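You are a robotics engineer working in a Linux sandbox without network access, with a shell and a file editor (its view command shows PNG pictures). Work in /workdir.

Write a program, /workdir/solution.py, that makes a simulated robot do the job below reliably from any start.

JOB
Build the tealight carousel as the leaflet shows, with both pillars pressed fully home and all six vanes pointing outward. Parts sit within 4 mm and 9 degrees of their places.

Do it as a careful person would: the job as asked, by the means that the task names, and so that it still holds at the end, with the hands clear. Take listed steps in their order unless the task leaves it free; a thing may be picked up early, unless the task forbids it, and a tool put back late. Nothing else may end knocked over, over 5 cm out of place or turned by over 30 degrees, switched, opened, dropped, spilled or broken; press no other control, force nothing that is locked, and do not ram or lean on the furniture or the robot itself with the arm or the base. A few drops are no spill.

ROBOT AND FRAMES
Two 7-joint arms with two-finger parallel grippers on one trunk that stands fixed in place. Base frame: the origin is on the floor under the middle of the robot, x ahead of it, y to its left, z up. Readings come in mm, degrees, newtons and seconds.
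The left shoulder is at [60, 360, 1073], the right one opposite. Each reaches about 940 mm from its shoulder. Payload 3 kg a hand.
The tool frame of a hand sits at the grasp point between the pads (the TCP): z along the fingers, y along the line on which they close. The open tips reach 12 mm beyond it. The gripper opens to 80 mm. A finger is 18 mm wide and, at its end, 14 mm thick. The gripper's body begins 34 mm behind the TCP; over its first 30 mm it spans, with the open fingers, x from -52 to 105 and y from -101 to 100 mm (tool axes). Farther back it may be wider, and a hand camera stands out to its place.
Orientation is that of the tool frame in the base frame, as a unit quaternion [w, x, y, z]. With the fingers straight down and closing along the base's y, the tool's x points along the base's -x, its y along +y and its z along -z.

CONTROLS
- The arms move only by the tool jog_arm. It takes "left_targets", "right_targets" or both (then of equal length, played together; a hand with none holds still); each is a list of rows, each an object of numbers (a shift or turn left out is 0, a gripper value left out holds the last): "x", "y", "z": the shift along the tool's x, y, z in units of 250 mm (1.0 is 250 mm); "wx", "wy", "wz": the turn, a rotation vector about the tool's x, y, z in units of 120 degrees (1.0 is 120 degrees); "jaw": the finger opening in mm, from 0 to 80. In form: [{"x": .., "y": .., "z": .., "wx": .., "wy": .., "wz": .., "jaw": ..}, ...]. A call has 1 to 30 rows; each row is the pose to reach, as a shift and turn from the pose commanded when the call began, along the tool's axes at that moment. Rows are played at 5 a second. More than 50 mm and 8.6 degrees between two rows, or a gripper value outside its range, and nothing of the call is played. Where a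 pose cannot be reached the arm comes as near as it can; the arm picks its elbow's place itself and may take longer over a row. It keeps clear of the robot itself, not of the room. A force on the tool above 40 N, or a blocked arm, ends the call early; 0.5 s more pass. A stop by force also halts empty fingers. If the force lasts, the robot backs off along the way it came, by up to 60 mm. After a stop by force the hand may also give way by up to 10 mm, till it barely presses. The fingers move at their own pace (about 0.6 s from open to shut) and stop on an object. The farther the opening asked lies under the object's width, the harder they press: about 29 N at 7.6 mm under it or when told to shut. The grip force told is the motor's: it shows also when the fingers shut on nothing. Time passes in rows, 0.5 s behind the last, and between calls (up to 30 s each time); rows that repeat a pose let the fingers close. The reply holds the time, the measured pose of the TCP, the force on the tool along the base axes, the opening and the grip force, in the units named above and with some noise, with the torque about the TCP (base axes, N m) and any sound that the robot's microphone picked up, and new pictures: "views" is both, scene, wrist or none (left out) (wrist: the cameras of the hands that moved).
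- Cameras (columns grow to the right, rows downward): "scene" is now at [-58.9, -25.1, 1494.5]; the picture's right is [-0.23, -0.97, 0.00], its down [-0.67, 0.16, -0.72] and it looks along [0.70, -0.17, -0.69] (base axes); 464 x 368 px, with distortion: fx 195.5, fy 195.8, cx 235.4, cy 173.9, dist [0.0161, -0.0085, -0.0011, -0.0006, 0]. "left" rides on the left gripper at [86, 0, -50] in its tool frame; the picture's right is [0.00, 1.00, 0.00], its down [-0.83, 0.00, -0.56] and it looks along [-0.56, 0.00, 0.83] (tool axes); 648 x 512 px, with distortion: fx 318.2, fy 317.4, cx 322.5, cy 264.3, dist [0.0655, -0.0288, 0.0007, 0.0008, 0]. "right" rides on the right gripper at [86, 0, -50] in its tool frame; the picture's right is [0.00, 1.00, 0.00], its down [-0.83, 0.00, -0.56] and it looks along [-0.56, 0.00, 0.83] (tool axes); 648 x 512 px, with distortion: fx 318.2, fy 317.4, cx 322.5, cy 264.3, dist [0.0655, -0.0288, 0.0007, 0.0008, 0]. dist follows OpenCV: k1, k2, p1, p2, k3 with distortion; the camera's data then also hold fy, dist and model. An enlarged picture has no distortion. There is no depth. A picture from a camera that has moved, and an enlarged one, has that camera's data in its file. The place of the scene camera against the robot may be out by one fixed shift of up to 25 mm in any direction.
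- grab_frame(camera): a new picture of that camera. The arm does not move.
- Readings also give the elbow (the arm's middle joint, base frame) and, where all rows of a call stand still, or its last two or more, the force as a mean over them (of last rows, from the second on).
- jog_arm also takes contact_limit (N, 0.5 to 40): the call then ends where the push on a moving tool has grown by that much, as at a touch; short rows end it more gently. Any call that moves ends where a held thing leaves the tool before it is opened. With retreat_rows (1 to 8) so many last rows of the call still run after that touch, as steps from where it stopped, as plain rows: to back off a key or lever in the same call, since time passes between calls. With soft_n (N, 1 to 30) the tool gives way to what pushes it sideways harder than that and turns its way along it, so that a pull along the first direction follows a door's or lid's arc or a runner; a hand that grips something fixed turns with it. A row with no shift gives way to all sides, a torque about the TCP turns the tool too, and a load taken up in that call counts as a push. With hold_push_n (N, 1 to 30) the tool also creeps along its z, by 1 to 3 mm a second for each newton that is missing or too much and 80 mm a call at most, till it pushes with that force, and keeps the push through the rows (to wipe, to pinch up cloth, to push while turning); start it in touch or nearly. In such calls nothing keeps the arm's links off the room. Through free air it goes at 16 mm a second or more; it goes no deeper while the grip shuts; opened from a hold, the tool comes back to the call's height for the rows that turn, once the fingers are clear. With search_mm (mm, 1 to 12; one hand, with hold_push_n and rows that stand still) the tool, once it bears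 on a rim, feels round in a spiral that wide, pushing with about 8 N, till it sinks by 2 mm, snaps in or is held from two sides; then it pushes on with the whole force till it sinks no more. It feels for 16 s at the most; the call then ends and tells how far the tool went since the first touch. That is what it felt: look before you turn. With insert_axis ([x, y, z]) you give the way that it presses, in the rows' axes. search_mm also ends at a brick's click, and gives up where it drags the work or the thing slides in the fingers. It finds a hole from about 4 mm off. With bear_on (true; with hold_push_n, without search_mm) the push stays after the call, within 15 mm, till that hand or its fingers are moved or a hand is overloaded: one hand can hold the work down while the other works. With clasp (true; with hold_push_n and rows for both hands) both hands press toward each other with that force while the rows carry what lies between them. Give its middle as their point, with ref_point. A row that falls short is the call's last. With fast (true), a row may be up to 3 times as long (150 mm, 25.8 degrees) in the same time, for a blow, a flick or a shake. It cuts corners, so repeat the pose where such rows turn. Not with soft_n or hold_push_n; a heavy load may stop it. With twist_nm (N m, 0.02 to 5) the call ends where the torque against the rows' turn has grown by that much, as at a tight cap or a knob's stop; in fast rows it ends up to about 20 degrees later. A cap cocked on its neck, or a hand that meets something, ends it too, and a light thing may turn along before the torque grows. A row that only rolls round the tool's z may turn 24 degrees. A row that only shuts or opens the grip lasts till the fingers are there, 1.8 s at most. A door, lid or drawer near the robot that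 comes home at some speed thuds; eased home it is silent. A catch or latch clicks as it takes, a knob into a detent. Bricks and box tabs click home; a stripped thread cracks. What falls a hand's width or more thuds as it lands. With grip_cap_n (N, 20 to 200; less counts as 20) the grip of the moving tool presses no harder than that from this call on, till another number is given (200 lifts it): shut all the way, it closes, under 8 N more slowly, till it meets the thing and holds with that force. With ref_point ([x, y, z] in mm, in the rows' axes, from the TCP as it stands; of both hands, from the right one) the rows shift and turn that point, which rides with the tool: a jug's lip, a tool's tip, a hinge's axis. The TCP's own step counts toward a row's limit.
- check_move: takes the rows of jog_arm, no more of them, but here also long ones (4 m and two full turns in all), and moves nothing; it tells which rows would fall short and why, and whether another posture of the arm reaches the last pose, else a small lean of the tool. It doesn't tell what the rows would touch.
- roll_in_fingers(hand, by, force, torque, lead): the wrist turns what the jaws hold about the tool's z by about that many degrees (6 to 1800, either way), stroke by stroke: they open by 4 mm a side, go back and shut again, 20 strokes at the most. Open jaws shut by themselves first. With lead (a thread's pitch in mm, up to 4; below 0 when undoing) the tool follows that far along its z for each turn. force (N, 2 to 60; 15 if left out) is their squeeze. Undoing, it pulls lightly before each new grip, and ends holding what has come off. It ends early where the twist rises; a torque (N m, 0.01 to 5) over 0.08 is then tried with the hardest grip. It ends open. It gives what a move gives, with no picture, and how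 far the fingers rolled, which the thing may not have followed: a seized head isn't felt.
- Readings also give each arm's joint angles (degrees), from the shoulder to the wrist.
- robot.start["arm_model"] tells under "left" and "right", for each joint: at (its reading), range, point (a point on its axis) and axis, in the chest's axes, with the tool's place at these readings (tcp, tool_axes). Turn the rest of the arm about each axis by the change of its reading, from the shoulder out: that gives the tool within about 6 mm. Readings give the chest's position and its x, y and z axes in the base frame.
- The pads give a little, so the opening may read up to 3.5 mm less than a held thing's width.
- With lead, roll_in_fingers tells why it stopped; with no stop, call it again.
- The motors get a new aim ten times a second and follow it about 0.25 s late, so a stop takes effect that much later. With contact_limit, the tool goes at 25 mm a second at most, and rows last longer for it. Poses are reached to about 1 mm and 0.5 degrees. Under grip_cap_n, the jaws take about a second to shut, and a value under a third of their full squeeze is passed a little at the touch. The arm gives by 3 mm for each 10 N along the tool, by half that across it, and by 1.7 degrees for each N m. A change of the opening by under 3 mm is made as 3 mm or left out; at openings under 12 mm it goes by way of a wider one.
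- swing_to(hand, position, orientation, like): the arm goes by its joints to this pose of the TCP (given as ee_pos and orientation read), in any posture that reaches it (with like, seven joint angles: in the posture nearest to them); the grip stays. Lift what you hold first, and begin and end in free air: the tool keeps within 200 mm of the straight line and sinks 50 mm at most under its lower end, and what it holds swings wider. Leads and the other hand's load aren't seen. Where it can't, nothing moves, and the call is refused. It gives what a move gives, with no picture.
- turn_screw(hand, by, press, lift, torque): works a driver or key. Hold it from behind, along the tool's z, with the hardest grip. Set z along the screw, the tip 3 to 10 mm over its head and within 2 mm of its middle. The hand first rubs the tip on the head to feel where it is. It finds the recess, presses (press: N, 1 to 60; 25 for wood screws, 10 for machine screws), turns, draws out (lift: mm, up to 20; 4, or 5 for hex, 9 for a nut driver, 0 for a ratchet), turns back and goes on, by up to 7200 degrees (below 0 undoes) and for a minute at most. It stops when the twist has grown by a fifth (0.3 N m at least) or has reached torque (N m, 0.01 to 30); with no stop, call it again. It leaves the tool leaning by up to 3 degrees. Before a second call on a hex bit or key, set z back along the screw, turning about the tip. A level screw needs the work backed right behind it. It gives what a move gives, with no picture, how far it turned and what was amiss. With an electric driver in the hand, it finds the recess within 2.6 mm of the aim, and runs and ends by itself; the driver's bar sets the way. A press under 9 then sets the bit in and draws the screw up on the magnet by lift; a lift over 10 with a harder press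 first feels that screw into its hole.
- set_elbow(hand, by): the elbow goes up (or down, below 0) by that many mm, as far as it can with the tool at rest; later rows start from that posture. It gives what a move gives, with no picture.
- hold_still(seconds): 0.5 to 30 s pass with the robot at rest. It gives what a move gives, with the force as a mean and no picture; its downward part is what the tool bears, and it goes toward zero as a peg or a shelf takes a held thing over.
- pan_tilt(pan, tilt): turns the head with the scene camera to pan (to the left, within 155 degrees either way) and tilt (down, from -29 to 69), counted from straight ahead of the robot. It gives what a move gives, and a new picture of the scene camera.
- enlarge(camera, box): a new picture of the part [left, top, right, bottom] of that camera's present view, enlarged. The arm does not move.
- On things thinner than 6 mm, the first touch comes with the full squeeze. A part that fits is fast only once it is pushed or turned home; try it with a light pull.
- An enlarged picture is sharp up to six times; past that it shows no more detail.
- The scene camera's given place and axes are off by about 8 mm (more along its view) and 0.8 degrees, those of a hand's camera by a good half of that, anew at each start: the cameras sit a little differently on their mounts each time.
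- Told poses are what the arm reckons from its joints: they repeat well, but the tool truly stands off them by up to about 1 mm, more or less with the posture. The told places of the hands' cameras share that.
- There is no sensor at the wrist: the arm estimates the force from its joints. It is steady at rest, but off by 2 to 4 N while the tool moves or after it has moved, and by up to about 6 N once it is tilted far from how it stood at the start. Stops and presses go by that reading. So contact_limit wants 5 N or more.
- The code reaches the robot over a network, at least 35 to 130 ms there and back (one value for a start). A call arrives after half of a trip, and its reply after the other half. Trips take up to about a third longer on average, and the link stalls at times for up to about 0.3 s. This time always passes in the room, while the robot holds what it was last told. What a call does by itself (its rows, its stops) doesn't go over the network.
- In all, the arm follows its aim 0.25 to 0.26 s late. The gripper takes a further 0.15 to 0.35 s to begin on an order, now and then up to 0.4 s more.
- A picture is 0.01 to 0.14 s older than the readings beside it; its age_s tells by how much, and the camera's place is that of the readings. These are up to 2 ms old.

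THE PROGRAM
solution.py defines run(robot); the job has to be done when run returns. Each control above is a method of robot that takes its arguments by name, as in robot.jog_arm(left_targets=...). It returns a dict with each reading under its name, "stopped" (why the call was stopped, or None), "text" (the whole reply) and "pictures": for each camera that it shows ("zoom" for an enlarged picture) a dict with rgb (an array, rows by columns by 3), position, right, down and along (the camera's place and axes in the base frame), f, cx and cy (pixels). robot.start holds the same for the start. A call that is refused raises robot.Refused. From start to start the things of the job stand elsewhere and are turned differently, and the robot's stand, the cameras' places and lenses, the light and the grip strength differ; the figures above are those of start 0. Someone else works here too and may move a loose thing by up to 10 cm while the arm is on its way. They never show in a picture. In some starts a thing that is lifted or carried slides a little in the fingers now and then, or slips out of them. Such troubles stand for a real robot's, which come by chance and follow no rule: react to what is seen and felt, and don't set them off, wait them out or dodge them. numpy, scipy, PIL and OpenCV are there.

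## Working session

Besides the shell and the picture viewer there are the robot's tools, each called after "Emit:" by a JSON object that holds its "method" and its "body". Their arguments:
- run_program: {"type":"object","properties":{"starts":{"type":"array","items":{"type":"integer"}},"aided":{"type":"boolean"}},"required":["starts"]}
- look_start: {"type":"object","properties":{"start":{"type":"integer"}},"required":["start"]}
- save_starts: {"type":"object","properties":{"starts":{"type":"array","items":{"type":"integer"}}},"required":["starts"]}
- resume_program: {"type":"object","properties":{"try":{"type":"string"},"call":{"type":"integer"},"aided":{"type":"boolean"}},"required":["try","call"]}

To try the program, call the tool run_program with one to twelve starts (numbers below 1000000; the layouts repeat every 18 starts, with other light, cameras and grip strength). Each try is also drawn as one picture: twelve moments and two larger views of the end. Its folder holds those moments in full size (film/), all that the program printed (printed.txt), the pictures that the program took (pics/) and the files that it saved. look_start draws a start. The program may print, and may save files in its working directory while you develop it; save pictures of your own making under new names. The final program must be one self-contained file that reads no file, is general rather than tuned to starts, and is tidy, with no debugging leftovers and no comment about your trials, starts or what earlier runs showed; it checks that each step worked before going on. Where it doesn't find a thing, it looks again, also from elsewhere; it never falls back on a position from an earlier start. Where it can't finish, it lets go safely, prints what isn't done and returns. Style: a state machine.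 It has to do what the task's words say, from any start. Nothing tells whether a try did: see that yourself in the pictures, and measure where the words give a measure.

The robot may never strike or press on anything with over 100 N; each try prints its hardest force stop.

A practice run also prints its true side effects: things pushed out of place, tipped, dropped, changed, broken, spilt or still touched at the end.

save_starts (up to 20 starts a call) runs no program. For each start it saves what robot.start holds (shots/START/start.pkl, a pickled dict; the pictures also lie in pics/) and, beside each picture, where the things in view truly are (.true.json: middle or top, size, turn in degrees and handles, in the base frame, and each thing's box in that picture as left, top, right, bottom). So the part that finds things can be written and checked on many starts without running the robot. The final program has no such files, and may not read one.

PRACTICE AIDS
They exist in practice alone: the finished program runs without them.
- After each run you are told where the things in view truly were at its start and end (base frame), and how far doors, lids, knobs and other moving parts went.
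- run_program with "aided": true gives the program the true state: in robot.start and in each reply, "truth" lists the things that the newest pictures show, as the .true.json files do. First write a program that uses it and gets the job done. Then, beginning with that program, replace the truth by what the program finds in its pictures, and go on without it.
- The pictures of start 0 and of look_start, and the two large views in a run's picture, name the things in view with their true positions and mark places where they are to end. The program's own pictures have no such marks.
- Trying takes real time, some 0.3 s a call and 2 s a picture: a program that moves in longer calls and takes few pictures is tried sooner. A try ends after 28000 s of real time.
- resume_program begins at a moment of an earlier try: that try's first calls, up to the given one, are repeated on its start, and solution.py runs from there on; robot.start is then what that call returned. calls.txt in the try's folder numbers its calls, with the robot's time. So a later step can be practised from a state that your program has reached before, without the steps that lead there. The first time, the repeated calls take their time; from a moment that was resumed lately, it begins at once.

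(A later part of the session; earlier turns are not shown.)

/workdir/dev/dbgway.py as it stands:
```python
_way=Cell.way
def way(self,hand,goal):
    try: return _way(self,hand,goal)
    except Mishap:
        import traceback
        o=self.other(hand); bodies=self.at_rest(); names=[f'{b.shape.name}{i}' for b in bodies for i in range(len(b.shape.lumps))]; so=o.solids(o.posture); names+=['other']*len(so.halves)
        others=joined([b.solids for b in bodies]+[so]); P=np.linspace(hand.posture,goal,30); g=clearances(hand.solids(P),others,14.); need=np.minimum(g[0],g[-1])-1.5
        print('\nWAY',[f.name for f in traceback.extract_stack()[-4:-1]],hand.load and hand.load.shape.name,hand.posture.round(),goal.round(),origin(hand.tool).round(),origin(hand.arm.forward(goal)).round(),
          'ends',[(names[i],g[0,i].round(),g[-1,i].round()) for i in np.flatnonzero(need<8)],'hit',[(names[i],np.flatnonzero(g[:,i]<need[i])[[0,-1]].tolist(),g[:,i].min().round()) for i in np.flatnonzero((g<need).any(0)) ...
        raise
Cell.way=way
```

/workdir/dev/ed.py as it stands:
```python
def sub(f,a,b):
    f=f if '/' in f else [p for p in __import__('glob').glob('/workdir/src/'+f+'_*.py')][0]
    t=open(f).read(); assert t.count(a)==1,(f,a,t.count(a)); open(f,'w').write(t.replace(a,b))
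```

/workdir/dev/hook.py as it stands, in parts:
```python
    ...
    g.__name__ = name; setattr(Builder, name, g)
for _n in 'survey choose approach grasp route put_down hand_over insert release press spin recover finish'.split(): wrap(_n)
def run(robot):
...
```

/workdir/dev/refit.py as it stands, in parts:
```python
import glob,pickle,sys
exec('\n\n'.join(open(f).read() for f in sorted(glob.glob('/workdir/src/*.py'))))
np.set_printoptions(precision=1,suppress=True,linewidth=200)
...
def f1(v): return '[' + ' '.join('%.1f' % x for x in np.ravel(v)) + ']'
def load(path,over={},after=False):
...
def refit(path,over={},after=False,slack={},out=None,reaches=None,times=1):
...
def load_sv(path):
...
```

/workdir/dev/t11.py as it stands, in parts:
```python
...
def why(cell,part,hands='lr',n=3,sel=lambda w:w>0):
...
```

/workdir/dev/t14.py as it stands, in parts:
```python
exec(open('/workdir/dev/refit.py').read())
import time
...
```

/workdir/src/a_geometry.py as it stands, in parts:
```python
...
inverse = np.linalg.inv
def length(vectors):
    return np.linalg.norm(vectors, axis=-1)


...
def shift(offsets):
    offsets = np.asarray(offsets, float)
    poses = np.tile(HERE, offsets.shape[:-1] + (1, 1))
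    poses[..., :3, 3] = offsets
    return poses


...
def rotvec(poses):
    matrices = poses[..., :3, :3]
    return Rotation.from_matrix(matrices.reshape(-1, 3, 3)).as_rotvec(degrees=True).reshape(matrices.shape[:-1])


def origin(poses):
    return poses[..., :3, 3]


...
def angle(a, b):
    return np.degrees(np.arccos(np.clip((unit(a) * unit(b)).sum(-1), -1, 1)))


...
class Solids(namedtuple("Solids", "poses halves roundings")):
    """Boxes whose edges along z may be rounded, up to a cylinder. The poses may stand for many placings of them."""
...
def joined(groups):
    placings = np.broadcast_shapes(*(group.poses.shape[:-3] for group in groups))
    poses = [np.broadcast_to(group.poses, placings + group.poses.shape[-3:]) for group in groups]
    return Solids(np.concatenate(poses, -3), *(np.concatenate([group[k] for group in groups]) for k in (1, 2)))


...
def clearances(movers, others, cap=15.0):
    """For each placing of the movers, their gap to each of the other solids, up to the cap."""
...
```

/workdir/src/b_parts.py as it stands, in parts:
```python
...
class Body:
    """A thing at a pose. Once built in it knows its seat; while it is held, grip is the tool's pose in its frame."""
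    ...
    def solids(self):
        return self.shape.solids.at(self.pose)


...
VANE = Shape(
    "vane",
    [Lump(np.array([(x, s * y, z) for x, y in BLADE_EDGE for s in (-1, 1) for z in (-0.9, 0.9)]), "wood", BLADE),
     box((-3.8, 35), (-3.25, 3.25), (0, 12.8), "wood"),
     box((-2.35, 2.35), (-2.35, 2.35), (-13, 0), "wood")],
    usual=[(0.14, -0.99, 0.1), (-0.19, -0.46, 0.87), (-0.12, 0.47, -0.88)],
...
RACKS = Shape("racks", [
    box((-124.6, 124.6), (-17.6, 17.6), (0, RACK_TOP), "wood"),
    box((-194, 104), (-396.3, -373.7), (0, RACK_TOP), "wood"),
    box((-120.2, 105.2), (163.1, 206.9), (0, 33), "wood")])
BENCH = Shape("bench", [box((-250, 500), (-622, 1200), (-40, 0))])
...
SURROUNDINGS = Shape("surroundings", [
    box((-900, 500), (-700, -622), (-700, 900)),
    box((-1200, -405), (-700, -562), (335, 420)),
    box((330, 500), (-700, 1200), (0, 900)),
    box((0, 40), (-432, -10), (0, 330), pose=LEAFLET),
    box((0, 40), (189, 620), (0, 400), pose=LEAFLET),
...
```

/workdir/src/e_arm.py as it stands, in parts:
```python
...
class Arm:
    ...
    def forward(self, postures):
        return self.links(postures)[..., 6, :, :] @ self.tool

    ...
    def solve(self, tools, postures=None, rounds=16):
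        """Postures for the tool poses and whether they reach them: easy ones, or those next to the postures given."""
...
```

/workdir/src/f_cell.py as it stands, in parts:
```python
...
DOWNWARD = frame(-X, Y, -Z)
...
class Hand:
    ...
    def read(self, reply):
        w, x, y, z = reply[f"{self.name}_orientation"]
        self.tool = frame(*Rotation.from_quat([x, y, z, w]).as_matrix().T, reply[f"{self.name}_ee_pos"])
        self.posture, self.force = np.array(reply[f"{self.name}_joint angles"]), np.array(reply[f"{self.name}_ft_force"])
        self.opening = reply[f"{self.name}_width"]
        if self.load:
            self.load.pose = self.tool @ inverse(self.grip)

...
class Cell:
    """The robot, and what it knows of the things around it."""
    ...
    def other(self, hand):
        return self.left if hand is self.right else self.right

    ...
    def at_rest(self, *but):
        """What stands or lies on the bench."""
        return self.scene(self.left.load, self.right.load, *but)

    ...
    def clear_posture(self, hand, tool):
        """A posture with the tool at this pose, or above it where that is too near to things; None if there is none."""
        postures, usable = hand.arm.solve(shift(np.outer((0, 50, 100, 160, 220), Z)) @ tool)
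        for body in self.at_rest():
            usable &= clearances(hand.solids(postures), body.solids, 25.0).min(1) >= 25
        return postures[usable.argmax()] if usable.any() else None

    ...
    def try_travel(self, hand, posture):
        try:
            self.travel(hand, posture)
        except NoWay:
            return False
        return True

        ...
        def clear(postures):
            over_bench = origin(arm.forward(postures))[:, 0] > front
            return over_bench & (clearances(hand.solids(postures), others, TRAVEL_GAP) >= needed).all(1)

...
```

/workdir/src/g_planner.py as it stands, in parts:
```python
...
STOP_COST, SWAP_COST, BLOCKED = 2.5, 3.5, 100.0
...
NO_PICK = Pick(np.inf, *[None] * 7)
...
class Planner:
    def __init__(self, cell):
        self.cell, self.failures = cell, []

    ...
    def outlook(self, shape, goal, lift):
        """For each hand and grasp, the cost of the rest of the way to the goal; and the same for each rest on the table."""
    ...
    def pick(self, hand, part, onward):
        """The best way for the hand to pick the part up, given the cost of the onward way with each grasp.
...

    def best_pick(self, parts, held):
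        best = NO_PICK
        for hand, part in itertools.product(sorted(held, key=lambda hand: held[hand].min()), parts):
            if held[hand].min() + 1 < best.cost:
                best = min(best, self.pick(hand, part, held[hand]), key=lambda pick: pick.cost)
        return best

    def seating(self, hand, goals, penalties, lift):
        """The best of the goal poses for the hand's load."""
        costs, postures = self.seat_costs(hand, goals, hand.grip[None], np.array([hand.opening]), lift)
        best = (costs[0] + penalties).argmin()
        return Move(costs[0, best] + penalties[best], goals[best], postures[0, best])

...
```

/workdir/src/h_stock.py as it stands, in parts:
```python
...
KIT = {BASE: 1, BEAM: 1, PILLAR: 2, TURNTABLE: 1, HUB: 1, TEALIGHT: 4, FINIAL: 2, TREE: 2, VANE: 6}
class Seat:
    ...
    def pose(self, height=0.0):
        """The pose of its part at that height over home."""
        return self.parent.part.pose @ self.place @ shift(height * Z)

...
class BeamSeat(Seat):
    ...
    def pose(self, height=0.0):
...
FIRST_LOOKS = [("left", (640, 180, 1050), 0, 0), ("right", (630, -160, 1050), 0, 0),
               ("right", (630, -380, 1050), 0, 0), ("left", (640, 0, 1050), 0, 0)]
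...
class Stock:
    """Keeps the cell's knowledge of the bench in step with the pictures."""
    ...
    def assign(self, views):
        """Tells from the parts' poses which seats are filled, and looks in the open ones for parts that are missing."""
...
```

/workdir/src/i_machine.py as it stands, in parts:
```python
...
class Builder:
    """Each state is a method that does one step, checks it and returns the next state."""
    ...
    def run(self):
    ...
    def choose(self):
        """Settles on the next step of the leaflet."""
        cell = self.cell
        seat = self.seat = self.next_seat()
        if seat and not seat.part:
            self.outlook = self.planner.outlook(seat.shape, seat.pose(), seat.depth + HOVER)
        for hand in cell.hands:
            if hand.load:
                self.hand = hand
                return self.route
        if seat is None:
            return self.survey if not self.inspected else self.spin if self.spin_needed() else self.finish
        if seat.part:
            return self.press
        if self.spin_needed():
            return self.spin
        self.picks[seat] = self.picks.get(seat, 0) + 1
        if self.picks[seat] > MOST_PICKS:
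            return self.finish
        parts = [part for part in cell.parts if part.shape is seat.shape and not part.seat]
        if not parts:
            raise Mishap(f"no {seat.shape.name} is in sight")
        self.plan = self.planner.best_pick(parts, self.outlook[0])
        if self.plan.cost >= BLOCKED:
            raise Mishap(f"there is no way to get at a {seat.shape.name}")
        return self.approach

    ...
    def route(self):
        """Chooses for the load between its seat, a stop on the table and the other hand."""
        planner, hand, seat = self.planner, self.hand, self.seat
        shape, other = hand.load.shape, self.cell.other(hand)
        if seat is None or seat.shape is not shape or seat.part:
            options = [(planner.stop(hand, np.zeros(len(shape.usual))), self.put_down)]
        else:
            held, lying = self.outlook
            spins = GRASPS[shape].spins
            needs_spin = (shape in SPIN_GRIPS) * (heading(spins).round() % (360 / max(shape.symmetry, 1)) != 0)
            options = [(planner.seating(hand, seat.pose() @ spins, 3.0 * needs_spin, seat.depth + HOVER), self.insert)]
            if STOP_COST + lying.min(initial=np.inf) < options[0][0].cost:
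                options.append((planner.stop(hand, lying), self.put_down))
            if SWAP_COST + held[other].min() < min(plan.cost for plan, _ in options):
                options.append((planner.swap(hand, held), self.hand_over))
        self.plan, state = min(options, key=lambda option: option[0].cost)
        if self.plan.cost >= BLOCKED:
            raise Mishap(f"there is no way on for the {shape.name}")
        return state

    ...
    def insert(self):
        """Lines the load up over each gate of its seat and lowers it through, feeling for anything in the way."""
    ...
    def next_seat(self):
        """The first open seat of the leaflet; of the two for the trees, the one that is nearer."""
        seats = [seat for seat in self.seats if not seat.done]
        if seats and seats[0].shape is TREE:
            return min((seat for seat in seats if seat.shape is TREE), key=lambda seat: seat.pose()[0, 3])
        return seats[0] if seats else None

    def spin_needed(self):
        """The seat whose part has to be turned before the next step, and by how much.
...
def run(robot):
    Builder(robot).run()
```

Emit:
{"method": "resume_program", "body": {"try": "018_start2", "call": 526}}

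```text
start 2: the program ran to its end; ended at 1096 s after 206 calls; force stops 0; side effects: none; picture: runs/019_start2/film.png
truly, at the start (base frame, mm): carousel base middle [818.0, -261.0, 755.0], turned 83.0 degrees; scented tealight middle [648.0, -100.0, 748.0], turned 48.0 degrees; scented tealight middle [705.0, 44.0, 748.0], turned -167.0 degrees; scented tealight middle [637.0, 114.0, 748.0], turned -112.0 degrees; scented tealight middle [573.0, -88.0, 748.0], turned 51.0 degrees; finial middle [658.0, -348.0, 753.0], turned 1.0 degrees; fir tree middle [775.0, -93.0, 772.0], turned -16.0 degrees; finial middle [563.0, -227.0, 753.0], turned -26.0 degrees; fir tree middle [841.0, 38.0, 772.0], turned -147.0 degrees; turntable middle [863.0, -131.0, 833.0], turned -169.0 degrees; cross beam middle [616.0, -236.0, 745.0], turned -99.0 degrees; rotor hub middle [621.0, 7.0, 760.0], turned -87.0 degrees; vane middle [581.0, -344.0, 750.0], turned 62.0 degrees; vane middle [672.0, -453.0, 764.0], turned -90.0 degrees; vane middle [724.0, -453.0, 764.0], turned -90.0 degrees; vane middle [776.0, -453.0, 764.0], turned -90.0 degrees
truly, at the end (base frame, mm): carousel base middle [818.0, -261.0, 755.0], turned 83.0 degrees; scented tealight middle [883.0, -229.0, 772.0], turned -39.0 degrees; scented tealight middle [753.0, -293.0, 772.0], turned -57.0 degrees; scented tealight middle [873.0, -309.0, 772.0], turned -147.0 degrees; scented tealight middle [763.0, -213.0, 772.0], turned 31.0 degrees; finial middle [809.0, -332.0, 915.0], turned -24.0 degrees; fir tree middle [848.0, -265.0, 802.0], turned 100.0 degrees; finial middle [828.0, -190.0, 915.0], turned 1.0 degrees; fir tree middle [789.0, -258.0, 802.0], turned -42.0 degrees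; turntable middle [818.0, -261.0, 849.0], turned 83.0 degrees; cross beam middle [818.0, -261.0, 897.0], turned -98.0 degrees; rotor hub middle [817.0, -261.0, 958.0], turned -94.0 degrees; vane middle [759.0, -289.0, 951.0], turned -154.0 degrees; vane middle [822.0, -196.0, 956.0], turned 86.0 degrees; vane middle [871.0, -298.0, 955.0], turned -34.0 degrees; vane middle [764.0, -224.0, 953.0], turned 146.0 degrees
-0.0 -0.0 0.0] | vane 0.95 [0.0 -0.0 -0.0 0.0 0.0 0.0] misfit [0.4 17.1 0.1] drift [0.0 0.7 0.2]
633  936s    slide right off [-0.2 -0.1 0.7 0.2 0.1 -0.2] F [1.2 1.1 1.7] [1.3 0.8 2.2]
638  941s    m100 hub 0.94 [0.2 0.1 -0.4 -0.9 -1.7 0.7] | vane 0.94 [-0.3 0.6 -0.7 -1.0 -4.2 1.2] misfit [0.4 0.3 2.5] drift [0.1 0.4 -0.1]
638  941s APPROACH right vane cost 1.1 at [723.5 -430.3 777.6] tilt 4 w 6.5 skew [0.0 0.0 0.0] part tilt 4
643  950s    m101 vane 0.94 [0.4 1.1 0.0 -0.3 1.0 0.1] drift 
648  958s    m102 vane 0.91 [0.2 -0.0 -0.6 0.1 -1.1 0.0] drift 
648  958s INSERT right cost 0.3 opening 6.0
653  963s    m103 hub 0.91 [-0.5 0.1 0.5 -0.0 -0.2 0.3] | vane 0.95 [0.1 -0.0 0.3 0.3 0.7 0.1] misfit [0.2 36.6 0.5] drift [-0.2 0.4 0.0]
654  965s    slide right off [0.1 -0.0 1.5 0.1 -0.2 0.2] F [-0.6 -0.6 -0.9] [0.5 1.0 0.6]
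657  966s    m104 hub 0.87 [0.1 0.3 0.2 0.0 0.1 -0.3] | vane 0.95 [0.0 0.0 -0.1 0.1 -0.0 0.0] misfit [0.9 17.1 0.5] drift [-0.1 0.4 0.1]
658  970s    slide right off [-0.4 0.5 0.5 0.1 -0.1 0.0] F [1.0 1.2 0.4] [1.1 0.9 1.5]
663  975s    m105 hub 0.96 [-0.5 -0.3 -0.5 0.9 1.7 -0.3] | vane 0.91 [0.5 -1.1 -0.5 1.4 4.0 -0.3] misfit [0.3 0.4 2.3] drift [-0.2 0.4 -0.2]
663  975s APPROACH left vane cost 9.2 at [580.0 -309.3 757.6] tilt 51 w 1.8 skew [16.4 0.0 22.8] part tilt 83
669  988s    m106 vane 0.96 [0.1 0.6 -0.1 0.1 0.3 -0.1] drift 
674  996s    m107 vane 0.90 [0.8 0.3 0.3 0.3 1.6 0.2] drift 
674  996s HAND_OVER left cost 5.6 opening 1.5
682 1014s    m108 vane 0.90 [2.0 0.3 -1.0 -0.0 -2.0 0.1] drift [0.4 -0.0 0.1]
688 1025s    m109 vane 0.99 [0.1 -0.1 -0.2 -0.3 0.6 0.1] drift 
689 1029s INSERT right cost 0.6 opening 6.0
695 1039s    m110 hub 0.83 [0.2 -0.4 0.2 -0.1 0.2 0.2] | vane 0.99 [-0.6 -0.1 0.8 -0.1 -0.5 0.0] misfit [1.0 36.6 0.6] drift [-0.1 -0.3 0.6]
699 1042s    m111 hub 0.91 [0.3 0.3 -0.1 0.1 0.4 -0.1] | vane 0.95 [0.4 -0.0 0.0 -0.1 -0.1 0.1] misfit [0.1 16.7 0.3] drift [0.1 0.1 0.6]
700 1045s    slide right off [-0.3 -0.2 -0.1 0.4 -0.2 0.3] F [0.0 1.7 0.8] [0.9 1.2 1.1]
705 1050s    m112 hub 0.78 [-0.5 -0.0 -0.1 1.0 -0.6 0.4] | vane 0.74 [0.4 0.0 -0.3 0.2 -3.4 -0.1] misfit [0.9 -0.6 3.1] drift [0.5 0.0 0.4]
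While in state 'choose': there is no way to get at a vane.
705 1050s RECOVER 
705 1050s SURVEY 
732 1096s    confirm: gone [] moved []
732 1096s    parts 20 seated 19 top 740.2 [794.5 -25.1 740.2]
While in state 'choose': there is no way to get at a vane.
732 1096s dev stop: mishaps
732 1096s end; real 211 s, cpu 23 s, mishaps 2
```

```bash
cd /workdir && cut -c1-200 runs/019_start2/printed.txt | head -42
```

```text
527  785s APPROACH right hub cost 0.2 at [620.1 6.6 770.9] tilt 1 w 16.0 skew [0.0 0.0 0.0] part tilt 1
532  793s    m080 hub 0.96 [-0.0 0.7 0.1 -0.7 0.9 -0.2] drift 
537  801s    m081 hub 0.96 [-0.3 0.0 -0.3 -0.3 -0.3 0.0] drift 
537  801s INSERT right cost 0.1 opening 14.8
543  809s    m082 turn 1.00 [0.1 0.0 0.0 -0.1 0.2 0.3] | hub 0.99 [-0.0 -0.0 0.1 -0.1 0.1 -0.0] misfit [0.6 40.6 0.1] drift [-0.2 0.5 0.5]
547  813s    m083 turn 0.95 [-0.0 0.0 0.0 -0.0 -0.1 0.3] | hub 0.90 [0.0 -0.0 -0.0 -0.0 -0.0 -0.0] misfit [0.4 19.7 0.2] drift [-0.5 0.5 0.5]
548  816s    slide right off [0.5 0.0 1.0 0.0 -0.4 -0.2] F [0.3 0.3 0.6] [0.8 -0.4 3.4]
553  822s    m084 turn 0.88 [-0.0 0.2 0.0 0.0 0.0 0.2] | hub 0.97 [-0.7 0.0 -0.0 0.2 0.4 0.0] misfit [0.1 0.1 0.2] drift [-0.3 0.5 0.6]
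553  822s APPROACH right vane cost 1.1 at [671.5 -430.2 777.9] tilt 4 w 6.5 skew [0.0 0.0 0.0] part tilt 4
558  831s    m085 vane 0.94 [0.8 2.9 0.1 -1.5 -1.6 -0.2] drift 
561  838s    slide right off [0.2 1.0 0.3 0.0 0.0 0.0] F [0.7 0.0 2.1] [1.0 0.5 -0.1]
563  839s    m086 vane 1.00 [-1.1 0.1 -1.5 -0.1 1.5 0.0] drift 
563  839s INSERT right cost 0.2 opening 6.0
571  855s    m087 hub 0.99 [-0.4 -0.3 0.2 0.0 0.1 -0.0] | vane 0.95 [-1.5 -0.2 1.6 -0.1 -0.9 -0.2] misfit [2.1 35.9 1.0] drift [-0.5 0.4 0.6]
575  858s    m088 hub 0.98 [0.1 0.2 -0.1 -0.0 -0.0 0.0] | vane 0.94 [-0.1 -0.0 0.1 0.1 0.0 -0.0] misfit [0.2 16.9 0.4] drift [-0.2 0.5 0.4]
576  861s    slide right off [-0.1 -0.1 0.5 -0.1 -0.1 -0.1] F [0.7 -0.5 0.3] [1.0 0.3 1.3]
581  866s    m089 hub 0.95 [0.1 0.5 0.0 -1.9 0.2 0.1] | vane 0.84 [0.5 1.1 -0.5 -3.7 -1.2 0.4] misfit [0.3 0.0 2.4] drift [-0.2 0.4 0.3]
581  866s APPROACH right vane cost 1.0 at [827.7 -430.3 777.4] tilt 3 w 6.5 skew [0.0 0.0 0.0] part tilt 3
586  873s    m090 vane 0.95 [0.0 1.0 0.2 -0.1 0.8 0.2] drift 
591  882s    m091 vane 0.91 [-0.3 0.0 -0.4 0.0 0.7 0.0] drift 
591  882s INSERT right cost 0.1 opening 6.0
596  886s    m092 hub 0.96 [0.3 -0.1 0.3 -0.1 0.0 0.2] | vane 0.96 [0.1 0.1 -0.3 0.2 -0.2 -0.1] misfit [1.8 37.8 0.3] drift [-0.1 0.2 0.8]
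600  889s    m093 hub 0.94 [0.0 0.2 0.1 -0.0 -0.0 -0.1] | vane 0.96 [0.0 0.1 -0.0 0.1 0.0 -0.0] misfit [0.5 17.2 0.4] drift [-0.1 0.5 0.7]
601  893s    slide right off [0.6 0.1 0.0 -0.2 -0.2 0.0] F [0.2 0.9 1.4] [-0.3 0.9 2.1]
606  898s    m094 hub 0.98 [-0.4 -0.8 -0.5 1.9 -0.2 0.4] | vane 0.95 [-1.0 -1.6 -0.0 4.4 -0.6 0.4] misfit [0.2 0.4 2.4] drift [-0.2 0.3 0.4]
606  898s APPROACH right vane cost 1.0 at [775.7 -430.2 777.4] tilt 3 w 6.5 skew [0.0 0.0 0.0] part tilt 3
611  904s    m095 vane 0.94 [0.0 0.8 0.1 -0.3 1.0 0.2] drift 
616  912s    m096 vane 0.93 [-0.1 0.0 -0.8 -0.0 -0.2 -0.0] drift 
616  912s INSERT right cost 0.2 opening 6.0
624  926s    m097 hub 0.86 [0.2 -0.5 0.3 0.2 -0.2 0.1] | vane 0.96 [0.1 0.0 -0.2 0.2 0.1 0.0] misfit [0.6 37.3 0.5] drift [0.0 0.1 0.1]
628  930s    m098 hub 0.89 [0.1 0.1 0.2 0.1 -0.1 0.2] | vane 0.95 [0.0 0.0 -0.0 0.1 -0.0 0.0] misfit [0.7 17.2 0.4] drift [0.1 0.5 0.2]
632  933s    m099 hub 0.89 [-0.1 0.1 0.0 -0.0 -0.0 0.0] | vane 0.95 [0.0 -0.0 -0.0 0.0 0.0 0.0] misfit [0.4 17.1 0.1] drift [0.0 0.7 0.2]
633  936s    slide right off [-0.2 -0.1 0.7 0.2 0.1 -0.2] F [1.2 1.1 1.7] [1.3 0.8 2.2]
638  941s    m100 hub 0.94 [0.2 0.1 -0.4 -0.9 -1.7 0.7] | vane 0.94 [-0.3 0.6 -0.7 -1.0 -4.2 1.2] misfit [0.4 0.3 2.5] drift [0.1 0.4 -0.1]
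638  941s APPROACH right vane cost 1.1 at [723.5 -430.3 777.6] tilt 4 w 6.5 skew [0.0 0.0 0.0] part tilt 4
643  950s    m101 vane 0.94 [0.4 1.1 0.0 -0.3 1.0 0.1] drift 
648  958s    m102 vane 0.91 [0.2 -0.0 -0.6 0.1 -1.1 0.0] drift 
648  958s INSERT right cost 0.3 opening 6.0
653  963s    m103 hub 0.91 [-0.5 0.1 0.5 -0.0 -0.2 0.3] | vane 0.95 [0.1 -0.0 0.3 0.3 0.7 0.1] misfit [0.2 36.6 0.5] drift [-0.2 0.4 0.0]
654  965s    slide right off [0.1 -0.0 1.5 0.1 -0.2 0.2] F [-0.6 -0.6 -0.9] [0.5 1.0 0.6]
657  966s    m104 hub 0.87 [0.1 0.3 0.2 0.0 0.1 -0.3] | vane 0.95 [0.0 0.0 -0.1 0.1 -0.0 0.0] misfit [0.9 17.1 0.5] drift [-0.1 0.4 0.1]
658  970s    slide right off [-0.4 0.5 0.5 0.1 -0.1 0.0] F [1.0 1.2 0.4] [1.1 0.9 1.5]
```

```bash
cd /workdir/runs/019_start2 && python3 -c "
import cv2,numpy as np
cv2.imwrite('/workdir/pics/m.png',np.vstack([cv2.imread('m108.jpg'),cv2.imread('m111.jpg'),cv2.imread('m112.jpg')]))"
```

```text
(no output)
```

View /workdir/pics/m.png

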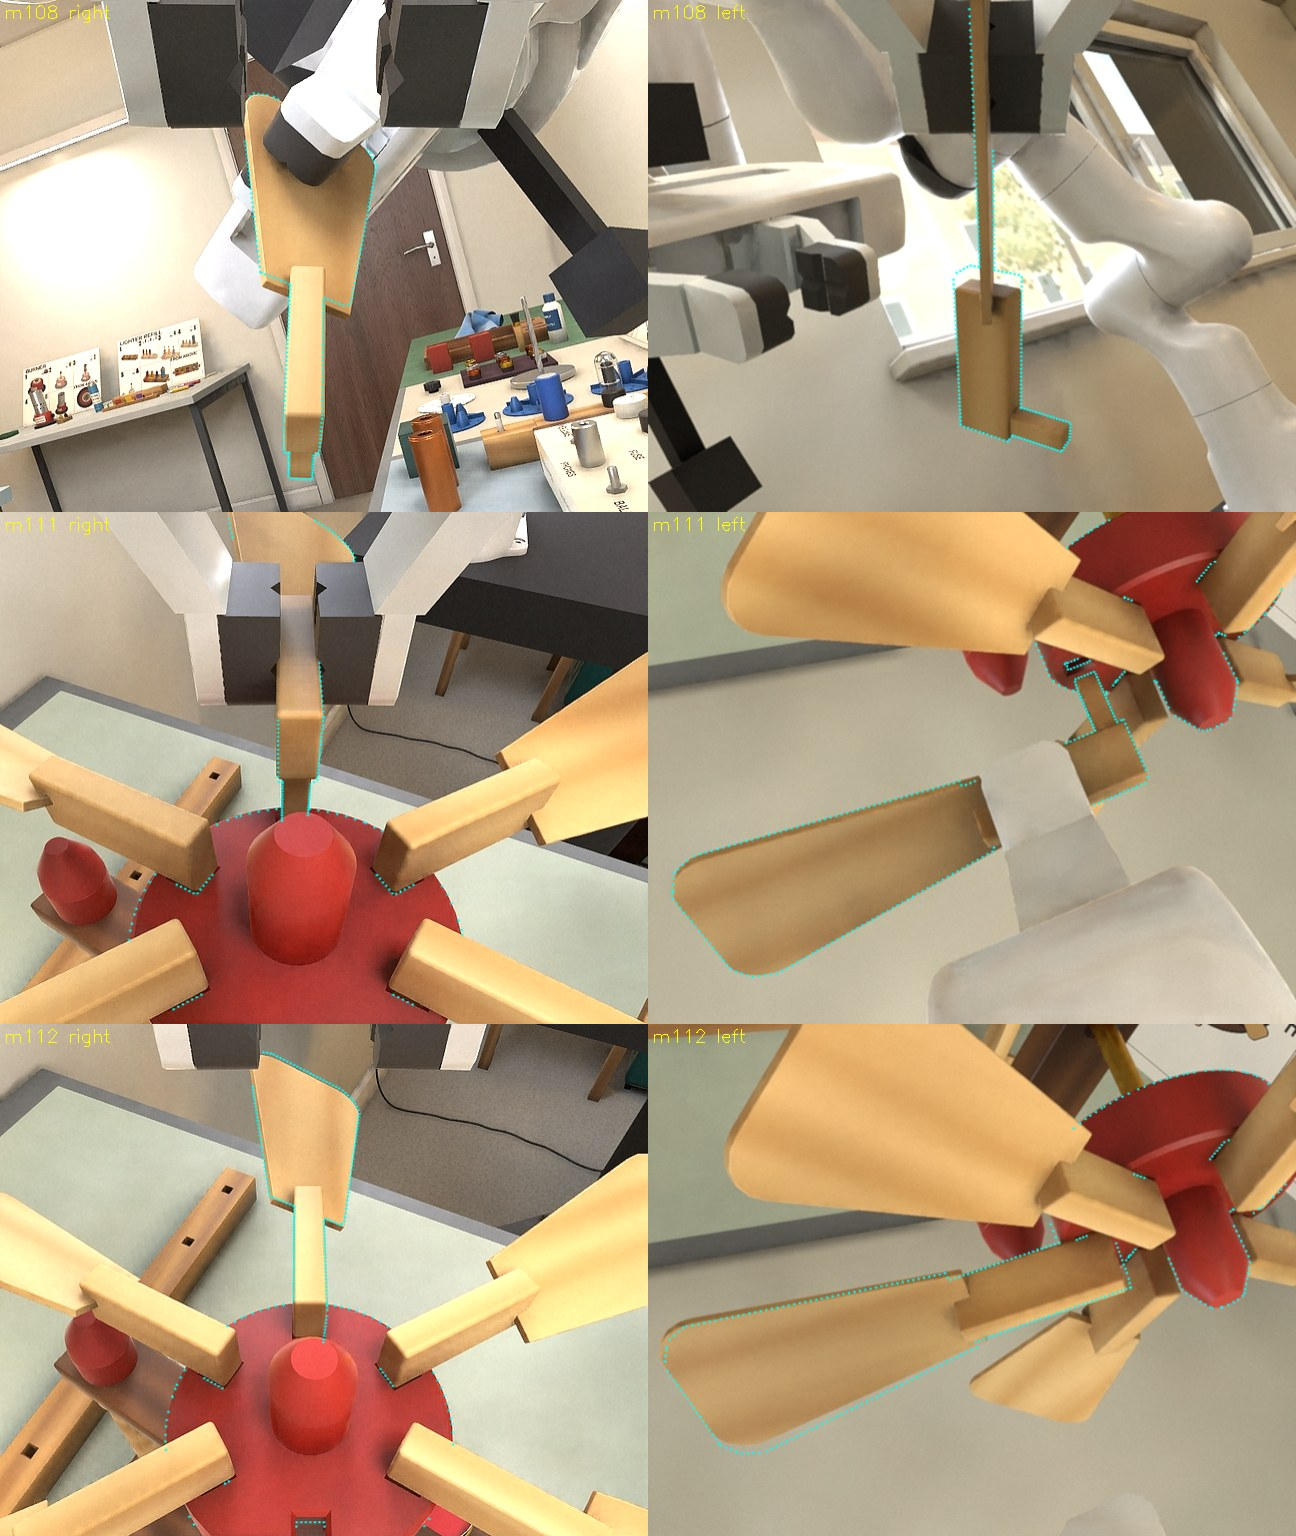

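```bash
cd /workdir && cat dev/t10.py dev/t11.py; cat dev/par.sh
```

```text
# offline: planner on stored layouts, with a kinematic stand-in for the robot
exec(open('/workdir/dev/lib.py').read())
exec(open('/workdir/dev/dbgway.py').read()) if 'DBG' in __import__('os').environ else 0
SH={S.name:S for S in list(KIT)+[RACKS]}
class R: pass
def setp(h,q): h.posture=q; h.tool=h.arm.forward(q); h.load and setattr(h.load,'pose',h.tool@inverse(h.grip))
def desc(tool): return '(%d,%d,%d|%d°)'%(*origin(tool),angle(tool[:3,2],-Z))
for s in map(int,sys.argv[1:]):
    r=R(); r.start=pickle.load(open(f'shots/{s}/start.pkl','rb')); cell=Cell(r); seats=leaflet(); st=Stock(cell,seats); pl=Planner(cell)
    lay=pickle.load(open(f'dev/lay{s}.pkl','rb')); a=origin(lay[0][1]).copy(); a[0]=795; a[2]=740
    cell.fixtures=[Body(S,shift(a)) for S in (RACKS,BENCH,SURROUNDINGS)]; cell.top=740; cell.parts=[Body(SH[n],p) for n,p in lay[1:]]; st.assign()
    nlegs=[0]
    def swing(h,stops):
        for q in stops: setp(h,q); nlegs[0]+=1
    cell.swing=swing
    def near(h,tool,q): return h.arm.solve(tool[None],q[None])[0][0]
    T0=time.time(); out=[]
    for seat in seats[1:]:
        t0=time.time(); log=seat.shape.name[:2]+':'; S=seat.shape
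        if S is TREE and origin(seat.pose())[0]>origin(seat.parent.pose())[0]:
            tt=seat.parent.part; p=min((pl.spin(tt,196,5.6,d) for d in(180,-180)),key=lambda p:p.cost); log+='spin%.1f '%p.cost
            b=tt.pose; tt.pose=b@about(Z,180.); st.carry_along({tt:b})
        try:
          for it in range(5):
            held,lying=pl.outlook(S,seat.pose(),seat.depth+25)
            pick=pl.best_pick([p for p in cell.parts if p.shape is S and not p.seat],held)
            if pick.cost>=BLOCKED: log+='%.0f'%pick.cost+'NOPICK%s direct%.1f'%([(p.centre.round().tolist(),round(angle(p.pose[:3,2],Z))) for p in cell.parts if p.shape is S and not p.seat],held[cell.right].min()); break
            h,part=pick.hand,pick.part; log+='%s%.1f'%(h.name[0].upper(),pick.cost)+(desc(part.pose@pick.approach)+'w%d r%d t%d'%(pick.width,*rotvec(inverse(pick.grip)@pick.approach)[::2]) if pick.cost>2.5 else '')
            h.opening=pick.opening+PLAY; cell.travel(h,near(h,backed(part.pose@pick.approach),pick.posture),pick.posture); setp(h,pick.posture); h.opening=pick.width; part.pose=h.tool@inverse(pick.grip); h.take(part); setp(h,near(h,raised(h.tool),h.posture))
            for it2 in range(3):
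                sp=GRASPS[S].spins; pen=np.array([4.*(S in(HUB,TURNTABLE) and round(heading(x))%(360//S.symmetry)!=0) for x in sp])
                m=pl.seating(h,seat.pose()@sp,pen,seat.depth+25); opts=[(m.cost,'seat',m)]
                if STOP_COST+lying.min(initial=np.inf)<m.cost: x=pl.stop(h,lying); opts.append((x.cost,'stop',x))
                if SWAP_COST+held[cell.other(h)].min()<min(o[0] for o in opts): x=pl.swap(h,held); opts.append((x.cost,'swap',x))
                c,k,m=min(opts,key=lambda o:o[0]); log+=' %s%.1f'%(k,c) if k!='seat' or c>2.5 else ''
                if c>=BLOCKED: raise Mishap('stuck')
                if k=='swap':
                    t=cell.other(h); t.opening=m.width+PLAY; cell.travel(h,m.giver); cell.travel(t,m.taker); setp(t,near(t,part.pose@m.grip,m.taker)); h.drop(); t.opening=m.width; t.take(part)
                    h.opening+=PLAY; setp(h,near(h,backed(h.tool),h.posture)); cell.park(h); h=t; continue
                cell.travel(h,near(h,raised(m.pose,seat.depth+25 if k=='seat' else LIFT)@h.grip,m.posture),m.posture)
                if k=='seat':
                    o=cell.other(h); pts=carry(seat.pose(seat.depth),np.array([[0,0,0],[0,0,25.]])); q=pl.vantage(o,pts,[g.part for g in seat.guides],[origin(h.camera)],[m.posture,near(h,backed(m.pose@h.grip),m.posture)])
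                    cell.travel(o,q); z=(angle(h.tool[:3,2],-Z),length(origin(o.camera)-pts[0]),angle(origin(o.camera)-pts[0],origin(h.camera)-pts[0])); log+='/%d°v%d,%d'%z if z[0]>45 or z[1]>400 or z[2]<45 else ''
                setp(h,m.posture); h.drop(); h.opening+=PLAY; setp(h,near(h,backed(h.tool),h.posture)); break
            if k=='seat': break
            log+=' '
        except Mishap as e:
            log+=' MISHAP %s'%e
            for h in cell.hands:
                if h.load: h.drop()
        if 'NOPICK' in log: part=[p for p in cell.parts if p.shape is S and not p.seat][0]
        if 'NOPICK' in log or 'MISHAP' in log:
            part.pose=seat.pose()
            for h in cell.hands: h.read(r.start)
        seat.fill(part); out+=[log+(' %ds'%(time.time()-t0) if time.time()-t0>6 else '')]*(len(log)>7 or time.time()-t0>6)
    print(s,'%ds legs%d'%(time.time()-T0,nlegs[0]),' | '.join(out),flush=True)
exec(open('/workdir/dev/lib.py').read())
SH={S.name:S for S in list(KIT)+[RACKS]}
class R: pass
def mk(s):
    r=R(); r.start=pickle.load(open(f'shots/{s}/start.pkl','rb')); cell=Cell(r); seats=leaflet(); st=Stock(cell,seats); pl=Planner(cell)
    lay=pickle.load(open(f'dev/lay{s}.pkl','rb')); a=origin(lay[0][1]).copy(); a[0]=795; a[2]=740
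    cell.fixtures=[Body(S,shift(a)) for S in (RACKS,BENCH,SURROUNDINGS)]; cell.top=740; cell.parts=[Body(SH[n],p) for n,p in lay[1:]]; st.assign()
    return cell,seats,pl
MOV=['pad','fing','root']*2+['palm','nub','link7','pilot','cam','stalk','upper','elbow','fore','fore2','wr','wr2']
def why(cell,part,hands='lr',n=3,sel=lambda w:w>0):
    G=GRASPS[part.shape]; g0=G.every(G.spins); rolls,idx=(v.ravel() for v in np.meshgrid((0,6,-6,12,-12,20,-20),np.arange(len(g0))))
    tools=part.pose@g0[idx]@shift(7*Z)@about(X,rolls)@shift(-7*Z); w=np.repeat(G.widths,len(G.spins))[idx]; k=(tools[:,2,2]<0.1)&sel(w); tools,w,rolls,idx=tools[k],(w+abs(rolls)/2.5)[k],rolls[k],idx[k]//len(G.spins)
    bodies=cell.at_rest(part); names=[f'{b.shape.name}{i}' for b in bodies for i in range(len(b.shape.lumps))]; others=joined([b.solids for b in bodies])
    for h in cell.hands:
        if h.name[0] not in hands: continue
        q,ok=h.arm.solve(tools); k=np.flatnonzero(ok); T=tools[k]; q=q[k]
        if not len(k): print(part.shape.name,h.name,'no ik',h.arm.may_reach(tools).sum()); continue
        g=clearances(h.solids(q,w[k]+PLAY),others); q2,ok2=h.arm.solve(backed(T),q,6); q3,ok3=h.arm.solve(raised(T),q,6)
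        gs=np.array([g,clearances(h.solids(q2,w[k]+PLAY),others)-4,clearances(h.solids(q3,w[k]+PLAY),others)-2]); gg=gs.min(0)
        print(part.shape.name,part.centre.round(),h.name,'may',h.arm.may_reach(tools).sum(),'ik',len(k),(ok2&ok3).sum(),'free',(g.min(1)>1).sum(),(gg.min(1)>1).sum())
        for i in np.argsort(-gg.min(1))[:n]:
            j=gg[i].argmin(); st=gs[:,i,j].argmin(); m=h.solids([q,q2,q3][st][i],w[k][i]+PLAY); mm=clearances(Solids(others.poses[None,j:j+1],others.halves[j:j+1],others.roundings[j:j+1]),m)[0].argmin()
            print('    g',idx[k][i],'w',w[k][i].round(1),'r',rolls[k][i],'z',T[i,:3,2],'gap',gg[i].min().round(1),names[j],MOV[mm],'stage',st,ok2[i],ok3[i],q[i].round())
def at(cell,x,y): return min(cell.parts,key=lambda p:length(p.centre[:2]-(x,y)))
#!/bin/bash
# par.sh script "args A" "args B"
export OMP_NUM_THREADS=1 OPENBLAS_NUM_THREADS=1; cd /workdir
python3 $1 $2 > dev/a.log 2>&1 & python3 $1 $3 > dev/b.log 2>&1; wait; cat dev/a.log dev/b.log | sed 's/np.float..//g' | cut -c1-${W:-900}
```

```bash
cd /workdir && cat > dev/t15.py <<'EOF'
exec(open('/workdir/dev/t11.py').read().replace('st.assign()','st.assign([])')); exec(open('/workdir/dev/refit.py').read().split('\n',2)[2])
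b,views=load_sv('runs/019_start2/sv732.pkl'); c=b.cell; pl=b.planner; seat=b.next_seat()
part=[p for p in c.parts if not p.seat][0]
held,lying=pl.outlook(VANE,seat.pose(),38); print(held[c.right].min(),held[c.left].min(),lying)
def show(p): 
    if p.hand: print('%.1f'%p.cost,p.hand.name,f1(origin(part.pose@p.approach)),f1((part.pose@p.approach)[:3,2]*100),p.width,f1(rotvec(inverse(p.grip)@p.approach)))
    else: print('none')
for i in range(2): show(pl.best_pick([part],held))
why(c,part,'r',6)
c.parts=[p for p in c.parts if p.shape is not VANE or p is part]
for i in range(2): show(pl.best_pick([part],held))
why(c,part,'r',6)
EOF
python3 dev/t15.py
```

```text
0.3024798396083934 4.103380075907466 [112.2   8.8 123.2]
114.3 right [878.5 -427.2 779.9] [17.0 42.6 -88.9] 6.5 [10.2 0.0 -0.0]
114.2 right [878.5 -427.1 779.9] [16.7 41.8 -89.3] 6.5 [10.1 0.0 -0.0]
vane [ 880. -454.  764.] right may 127 ik 74 73 free 0 0
    g 11 w 11.3 r 12 z [ 0.2  0.5 -0.8] gap -4.1 racks1 pad stage 0 True True [ -13.   84.    8.   29.   30.   65. -111.]
    g 10 w 11.3 r -12 z [ 0.2  0.5 -0.8] gap -4.1 racks1 pad stage 0 True True [-13.  84.   6.  29.  32.  65.  68.]
    g 24 w 14.5 r 20 z [ 0.3  0.5 -0.8] gap -7.2 racks1 pad stage 0 True True [ -15.   72.    9.   53.   38.   48. -121.]
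    g 23 w 14.5 r -20 z [ 0.3  0.5 -0.8] gap -7.2 racks1 pad stage 0 True True [-13.  72.   6.  53.  42.  48.  58.]
    g 10 w 14.5 r -20 z [ 0.3  0.5 -0.8] gap -7.4 racks1 pad stage 0 True True [-12.  71.   6.  54.  42.  48.  58.]
    g 11 w 14.5 r 20 z [ 0.3  0.5 -0.8] gap -7.4 racks1 pad stage 0 True True [ -14.   71.    9.   54.   38.   47. -121.]
10.8 right [878.8 -431.4 778.3] [12.2 16.8 -97.8] 6.5 [7.5 -0.0 0.0]
10.9 right [878.8 -431.2 777.9] [12.4 15.1 -98.1] 6.5 [-7.6 0.0 0.0]
vane [ 880. -454.  764.] right may 127 ik 74 73 free 0 0
    g 30 w 14.5 r 20 z [ 0.3 -0.2 -0.9] gap 0.7 racks1 pad stage 0 True True [ -3.  66.  -2.  65. -15.  30. -84.]
    g 32 w 14.5 r 20 z [ 0.3  0.1 -0.9] gap -1.2 racks1 pad stage 0 True True [  -8.   66.    4.   64.    4.   31. -100.]
    g 21 w 11.3 r -12 z [ 0.2  0.3 -0.9] gap -2.9 racks1 pad stage 0 True True [-9. 74.  3. 45. 22. 54. 72.]
    g 22 w 11.3 r 12 z [ 0.2  0.3 -0.9] gap -2.9 racks1 pad stage 0 True True [ -10.   74.    5.   45.   19.   53. -108.]
    g 29 w 14.5 r -20 z [ 0.3 -0.2 -0.9] gap -3.2 pillar2 cam stage 1 True True [ 2. 66. -9. 65. -5. 29. 91.]
    g 8 w 11.3 r -12 z [ 0.2  0.3 -0.9] gap -3.8 racks1 pad stage 0 True True [-9. 74.  3. 46. 22. 53. 72.]
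```

```bash
cd /workdir && python3 - <<'EOF'
import sys,re; sys.path.insert(0,'dev')
from ed import sub
t=open('src/g_planner.py').read()
i=t.index('    def best_pick('); j=t.index('    def seating(')
t=t[:i]+'''    def best_pick(self, part, held):
        best = NO_PICK
        for hand in sorted(held, key=lambda hand: held[hand].min()):
            if held[hand].min() + 1 < best.cost:
                best = min(best, self.pick(hand, part, held[hand]), key=lambda pick: pick.cost)
        return best

    def next_pick(self, parts, goals, held):
        """The pick of that part which it would be worst to leave till the others have gone to their goals."""
        cell, later = self.cell, {}
        for part in parts if len(parts) > 1 else ():
            key = (part, *origin(part.pose).round(-1))
            if key not in self.last_costs:
                now, cell.parts = cell.parts, [body for body in cell.parts if body is part or body not in parts]
                cell.parts += [Body(part.shape, goal) for goal in goals]
                self.last_costs[key] = min(self.best_pick(part, held).cost, BLOCKED)
                cell.parts = now
            later[part] = self.last_costs[key]
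        picks = []
        for part in sorted(parts, key=lambda part: -later.get(part, 0)):
            picks.append((self.best_pick(part, held), later.get(part, 0)))
            if picks[-1][0].cost < min(picks[-1][1] + 1, BLOCKED):
                break
        return min(picks, key=lambda entry: (entry[0].cost >= BLOCKED, entry[0].cost - entry[1]))[0]

'''+t[j:]
t=t.replace("self.cell, self.failures = cell, []","self.cell, self.failures, self.last_costs = cell, [], {}")
open('src/g_planner.py','w').write(t)
sub('i','''        self.plan = self.planner.best_pick(parts, self.outlook[0])
''','''        goals = [other.pose() for other in self.seats if other.shape is seat.shape and not other.part]
        self.plan = self.planner.next_pick(parts, goals, self.outlook[0])
''')
EOF
cat > dev/dry.py <<'EOF'
# the real Builder on stored layouts, with a kinematic stand-in for the robot and perfect sight
import glob,pickle,sys,time,os
for _f in sorted(glob.glob('/workdir/src/*.py')): exec(compile(open(_f).read(),_f,'exec'))
if 'PRE' in os.environ: exec(open(os.environ['PRE']).read())
SH={S.name:S for S in list(KIT)+[RACKS]}; OUT=[]; G={}
MOV=['pad','fing','root']*2+['palm','nub','link7','pilot','cam','stalk','upper','elbow','fore','fore2','wr','wr2']+['load']*9
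def desc(tool): return '(%d,%d,%d|%d°)'%(*origin(tool),angle(tool[:3,2],-Z))
class R:
    Refused=KeyError
    def __init__(s,st): s.start=st
def setp(h,q,tool=None):
    h.posture=q; h.tool=h.arm.forward(q) if tool is None else tool
    if h.load: h.load.pose=h.tool@inverse(h.grip)
def swing(c,h,stops):
    for q in stops: setp(h,q); G['legs']+=1
def jog(c,h,tools,**k):
    q=h.posture; qs=[]
    for t in tools:
        q2,ok=h.arm.solve(t[None],q[None],4); q=q2[0]; qs.append(q)
        if length(origin(h.arm.forward(q))-origin(t))>3: OUT.append('!short%.0f'%length(origin(h.arm.forward(q))-origin(t))); break
    b=G['b']; p=b.plan; skip=[getattr(p,'part',None),G.get('last')]; o=c.other(h)
    bodies=c.at_rest(*skip); names=[x.shape.name for x in bodies for l in x.shape.lumps]; S=h.solids(np.array(qs),h.opening)
    ot=joined([x.solids for x in bodies]+[o.solids(o.posture,o.opening)]); names+=['other']*30
    g=clearances(S,ot)
    if g.min()<0.5:
        i,j=np.unravel_index(g.argmin(),g.shape); m=clearances(Solids(ot.poses[None,j:j+1],ot.halves[j:j+1],ot.roundings[j:j+1]),Solids(S.poses[i],S.halves,S.roundings))[0].argmin()
        OUT.append('!%s:%s-%s%.1f'%(G['state'],MOV[m],names[j],g.min()))
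    setp(h,q,tools[-1])
def set_jaws(c,h,w):
    p=G['b'].plan; h.opening=w or p.width
def survey(st):
    c=st.cell
    if not c.fixtures:
        lay=pickle.load(open(f"dev/lay{G['s']}.pkl",'rb')); a=origin(lay[0][1]).copy(); a[0]=795; a[2]=740
        c.fixtures=[Body(S,shift(a)) for S in (RACKS,BENCH,SURROUNDINGS)]; c.top=740; c.parts=[Body(SH[n],p) for n,p in lay[1:]]; st.assign([])
    for name,place,yaw,lean in FIRST_LOOKS[1:]:
        h=getattr(c,name); q=c.clear_posture(h,shift(place)@DOWNWARD)
        if q is not None: c.try_travel(h,q)
Cell.swing=swing; Cell.jog=jog; Cell.set_jaws=set_jaws; Stock.survey=survey; Stock.measure=lambda st,loose,*a,**k:{b:1.0 for b in loose}
def wrap(name):
    f=getattr(Builder,name)
    def g(b):
        G['state']=name; p=b.plan; t=time.time()
        if name=='approach':
            OUT.append('\n  '*(p.cost>4)+'|%s:%s%.1f'%(p.part.shape.name[:2],p.hand.name[0].upper(),p.cost)+(desc(p.part.pose@p.approach)+'pt%d w%d r%d t%d'%(angle(p.part.pose[:3,2],Z),p.width,*rotvec(inverse(p.grip)@p.approach)[::2]) if p.cost>2.5 else '')); G['last']=p.part
        if name in('put_down','hand_over') or name=='insert' and p.cost>2.5: OUT.append('%s%.1f'%(name[:4],p.cost))
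        if name=='spin': OUT.append('spin'); G['last']=b.spin_needed()[0].part
        if name=='press': G['last']=b.seat.part
        if name=='recover' and b.mishaps>2: return None
        r=f(b)
        if time.time()-t>10: OUT.append('[%s %ds]'%(name,time.time()-t))
        return r
    g.__name__=name; setattr(Builder,name,g)
for n in 'survey choose approach grasp route put_down hand_over insert release press spin recover finish'.split(): wrap(n)
_print=print
def print(*a): OUT.append('<%s>'%' '.join(a))
import re
for s in map(int,sys.argv[1:]):
    OUT.clear(); G.update(s=s,legs=0); T0=time.time(); b=G['b']=Builder(R(pickle.load(open(f'shots/{s}/start.pkl','rb')))); b.run()
    _print(s,'%ds legs%d'%(time.time()-T0,G['legs']),re.sub(r'\|\w\w:R[012]\.\d (?=\||\n|<)','',' '.join(OUT)),flush=True)
EOF
time dev/par.sh dev/dry.py "2 0 1" "3 4 5"
```

```text
Traceback (most recent call last):
  File "/workdir/dev/dry.py", line 59, in <module>
    OUT.clear(); G.update(s=s,legs=0); T0=time.time(); b=G['b']=Builder(R(pickle.load(open(f'shots/{s}/start.pkl','rb')))); b.run()
                                                                                                                            ~~~~~^^
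  File "/workdir/src/i_machine.py", line 30, in run
    state = state()
  File "/workdir/dev/dry.py", line 45, in g
    OUT.append('\n  '*(p.cost>4)+'|%s:%s%.1f'%(p.part.shape.name[:2],p.hand.name[0].upper(),p.cost)+(desc(p.part.pose@p.approach)+'pt%d w%d r%d t%d'%(angle(p.part.pose[:3,2],Z),p.width,*rotvec(inverse(p.grip)@p.approach)[::2]) if p.cost>2.5 else '')); G['last']=p.part
               ~~~~~~^^~~~~~~~~~
TypeError: can't multiply sequence by non-int of type 'numpy.bool'
Traceback (most recent call last):
  File "/workdir/dev/dry.py", line 59, in <module>
    OUT.clear(); G.update(s=s,legs=0); T0=time.time(); b=G['b']=Builder(R(pickle.load(open(f'shots/{s}/start.pkl','rb')))); b.run()
                                                                                                                            ~~~~~^^
  File "/workdir/src/i_machine.py", line 30, in run
    state = state()
  File "/workdir/dev/dry.py", line 45, in g
    OUT.append('\n  '*(p.cost>4)+'|%s:%s%.1f'%(p.part.shape.name[:2],p.hand.name[0].upper(),p.cost)+(desc(p.part.pose@p.approach)+'pt%d w%d r%d t%d'%(angle(p.part.pose[:3,2],Z),p.width,*rotvec(inverse(p.grip)@p.approach)[::2]) if p.cost>2.5 else '')); G['last']=p.part
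               ~~~~~~^^~~~~~~~~~
TypeError: can't multiply sequence by non-int of type 'numpy.bool'
real	0m2.275s
user	0m3.860s
sys	0m0.384s
```

```bash
cd /workdir && sed -i "s/'\\\\n  '\*(p.cost>4)/'\\\\n  '*int(p.cost>4)/" dev/dry.py && time dev/par.sh dev/dry.py "2 0 1" "3 4 5"
```

```text
Traceback (most recent call last):
  File "/workdir/dev/dry.py", line 59, in <module>
    OUT.clear(); G.update(s=s,legs=0); T0=time.time(); b=G['b']=Builder(R(pickle.load(open(f'shots/{s}/start.pkl','rb')))); b.run()
                                                                                                                            ~~~~~^^
  File "/workdir/src/i_machine.py", line 30, in run
    state = state()
  File "/workdir/dev/dry.py", line 50, in g
    r=f(b)
  File "/workdir/src/i_machine.py", line 223, in spin
    self.close_on(hand, part, pick.grip, pick.width)
    ~~~~~~~~~~~~~^^^^^^^^^^^^^^^^^^^^^^^^^^^^^^^^^^^
  File "/workdir/src/i_machine.py", line 287, in close_on
    self.cell.set_jaws(hand, 0)
    ~~~~~~~~~~~~~~~~~~^^^^^^^^^
  File "/workdir/dev/dry.py", line 30, in set_jaws
    p=G['b'].plan; h.opening=w or p.width
                                  ^^^^^^^
AttributeError: 'Move' object has no attribute 'width'
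Traceback (most recent call last):
  File "/workdir/dev/dry.py", line 59, in <module>
    OUT.clear(); G.update(s=s,legs=0); T0=time.time(); b=G['b']=Builder(R(pickle.load(open(f'shots/{s}/start.pkl','rb')))); b.run()
                                                                                                                            ~~~~~^^
  File "/workdir/src/i_machine.py", line 30, in run
    state = state()
  File "/workdir/dev/dry.py", line 50, in g
    r=f(b)
  File "/workdir/src/i_machine.py", line 223, in spin
    self.close_on(hand, part, pick.grip, pick.width)
    ~~~~~~~~~~~~~^^^^^^^^^^^^^^^^^^^^^^^^^^^^^^^^^^^
  File "/workdir/src/i_machine.py", line 287, in close_on
    self.cell.set_jaws(hand, 0)
    ~~~~~~~~~~~~~~~~~~^^^^^^^^^
  File "/workdir/dev/dry.py", line 30, in set_jaws
    p=G['b'].plan; h.opening=w or p.width
                                  ^^^^^^^
AttributeError: 'Move' object has no attribute 'width'
real	0m10.055s
user	0m17.936s
sys	0m0.418s
```

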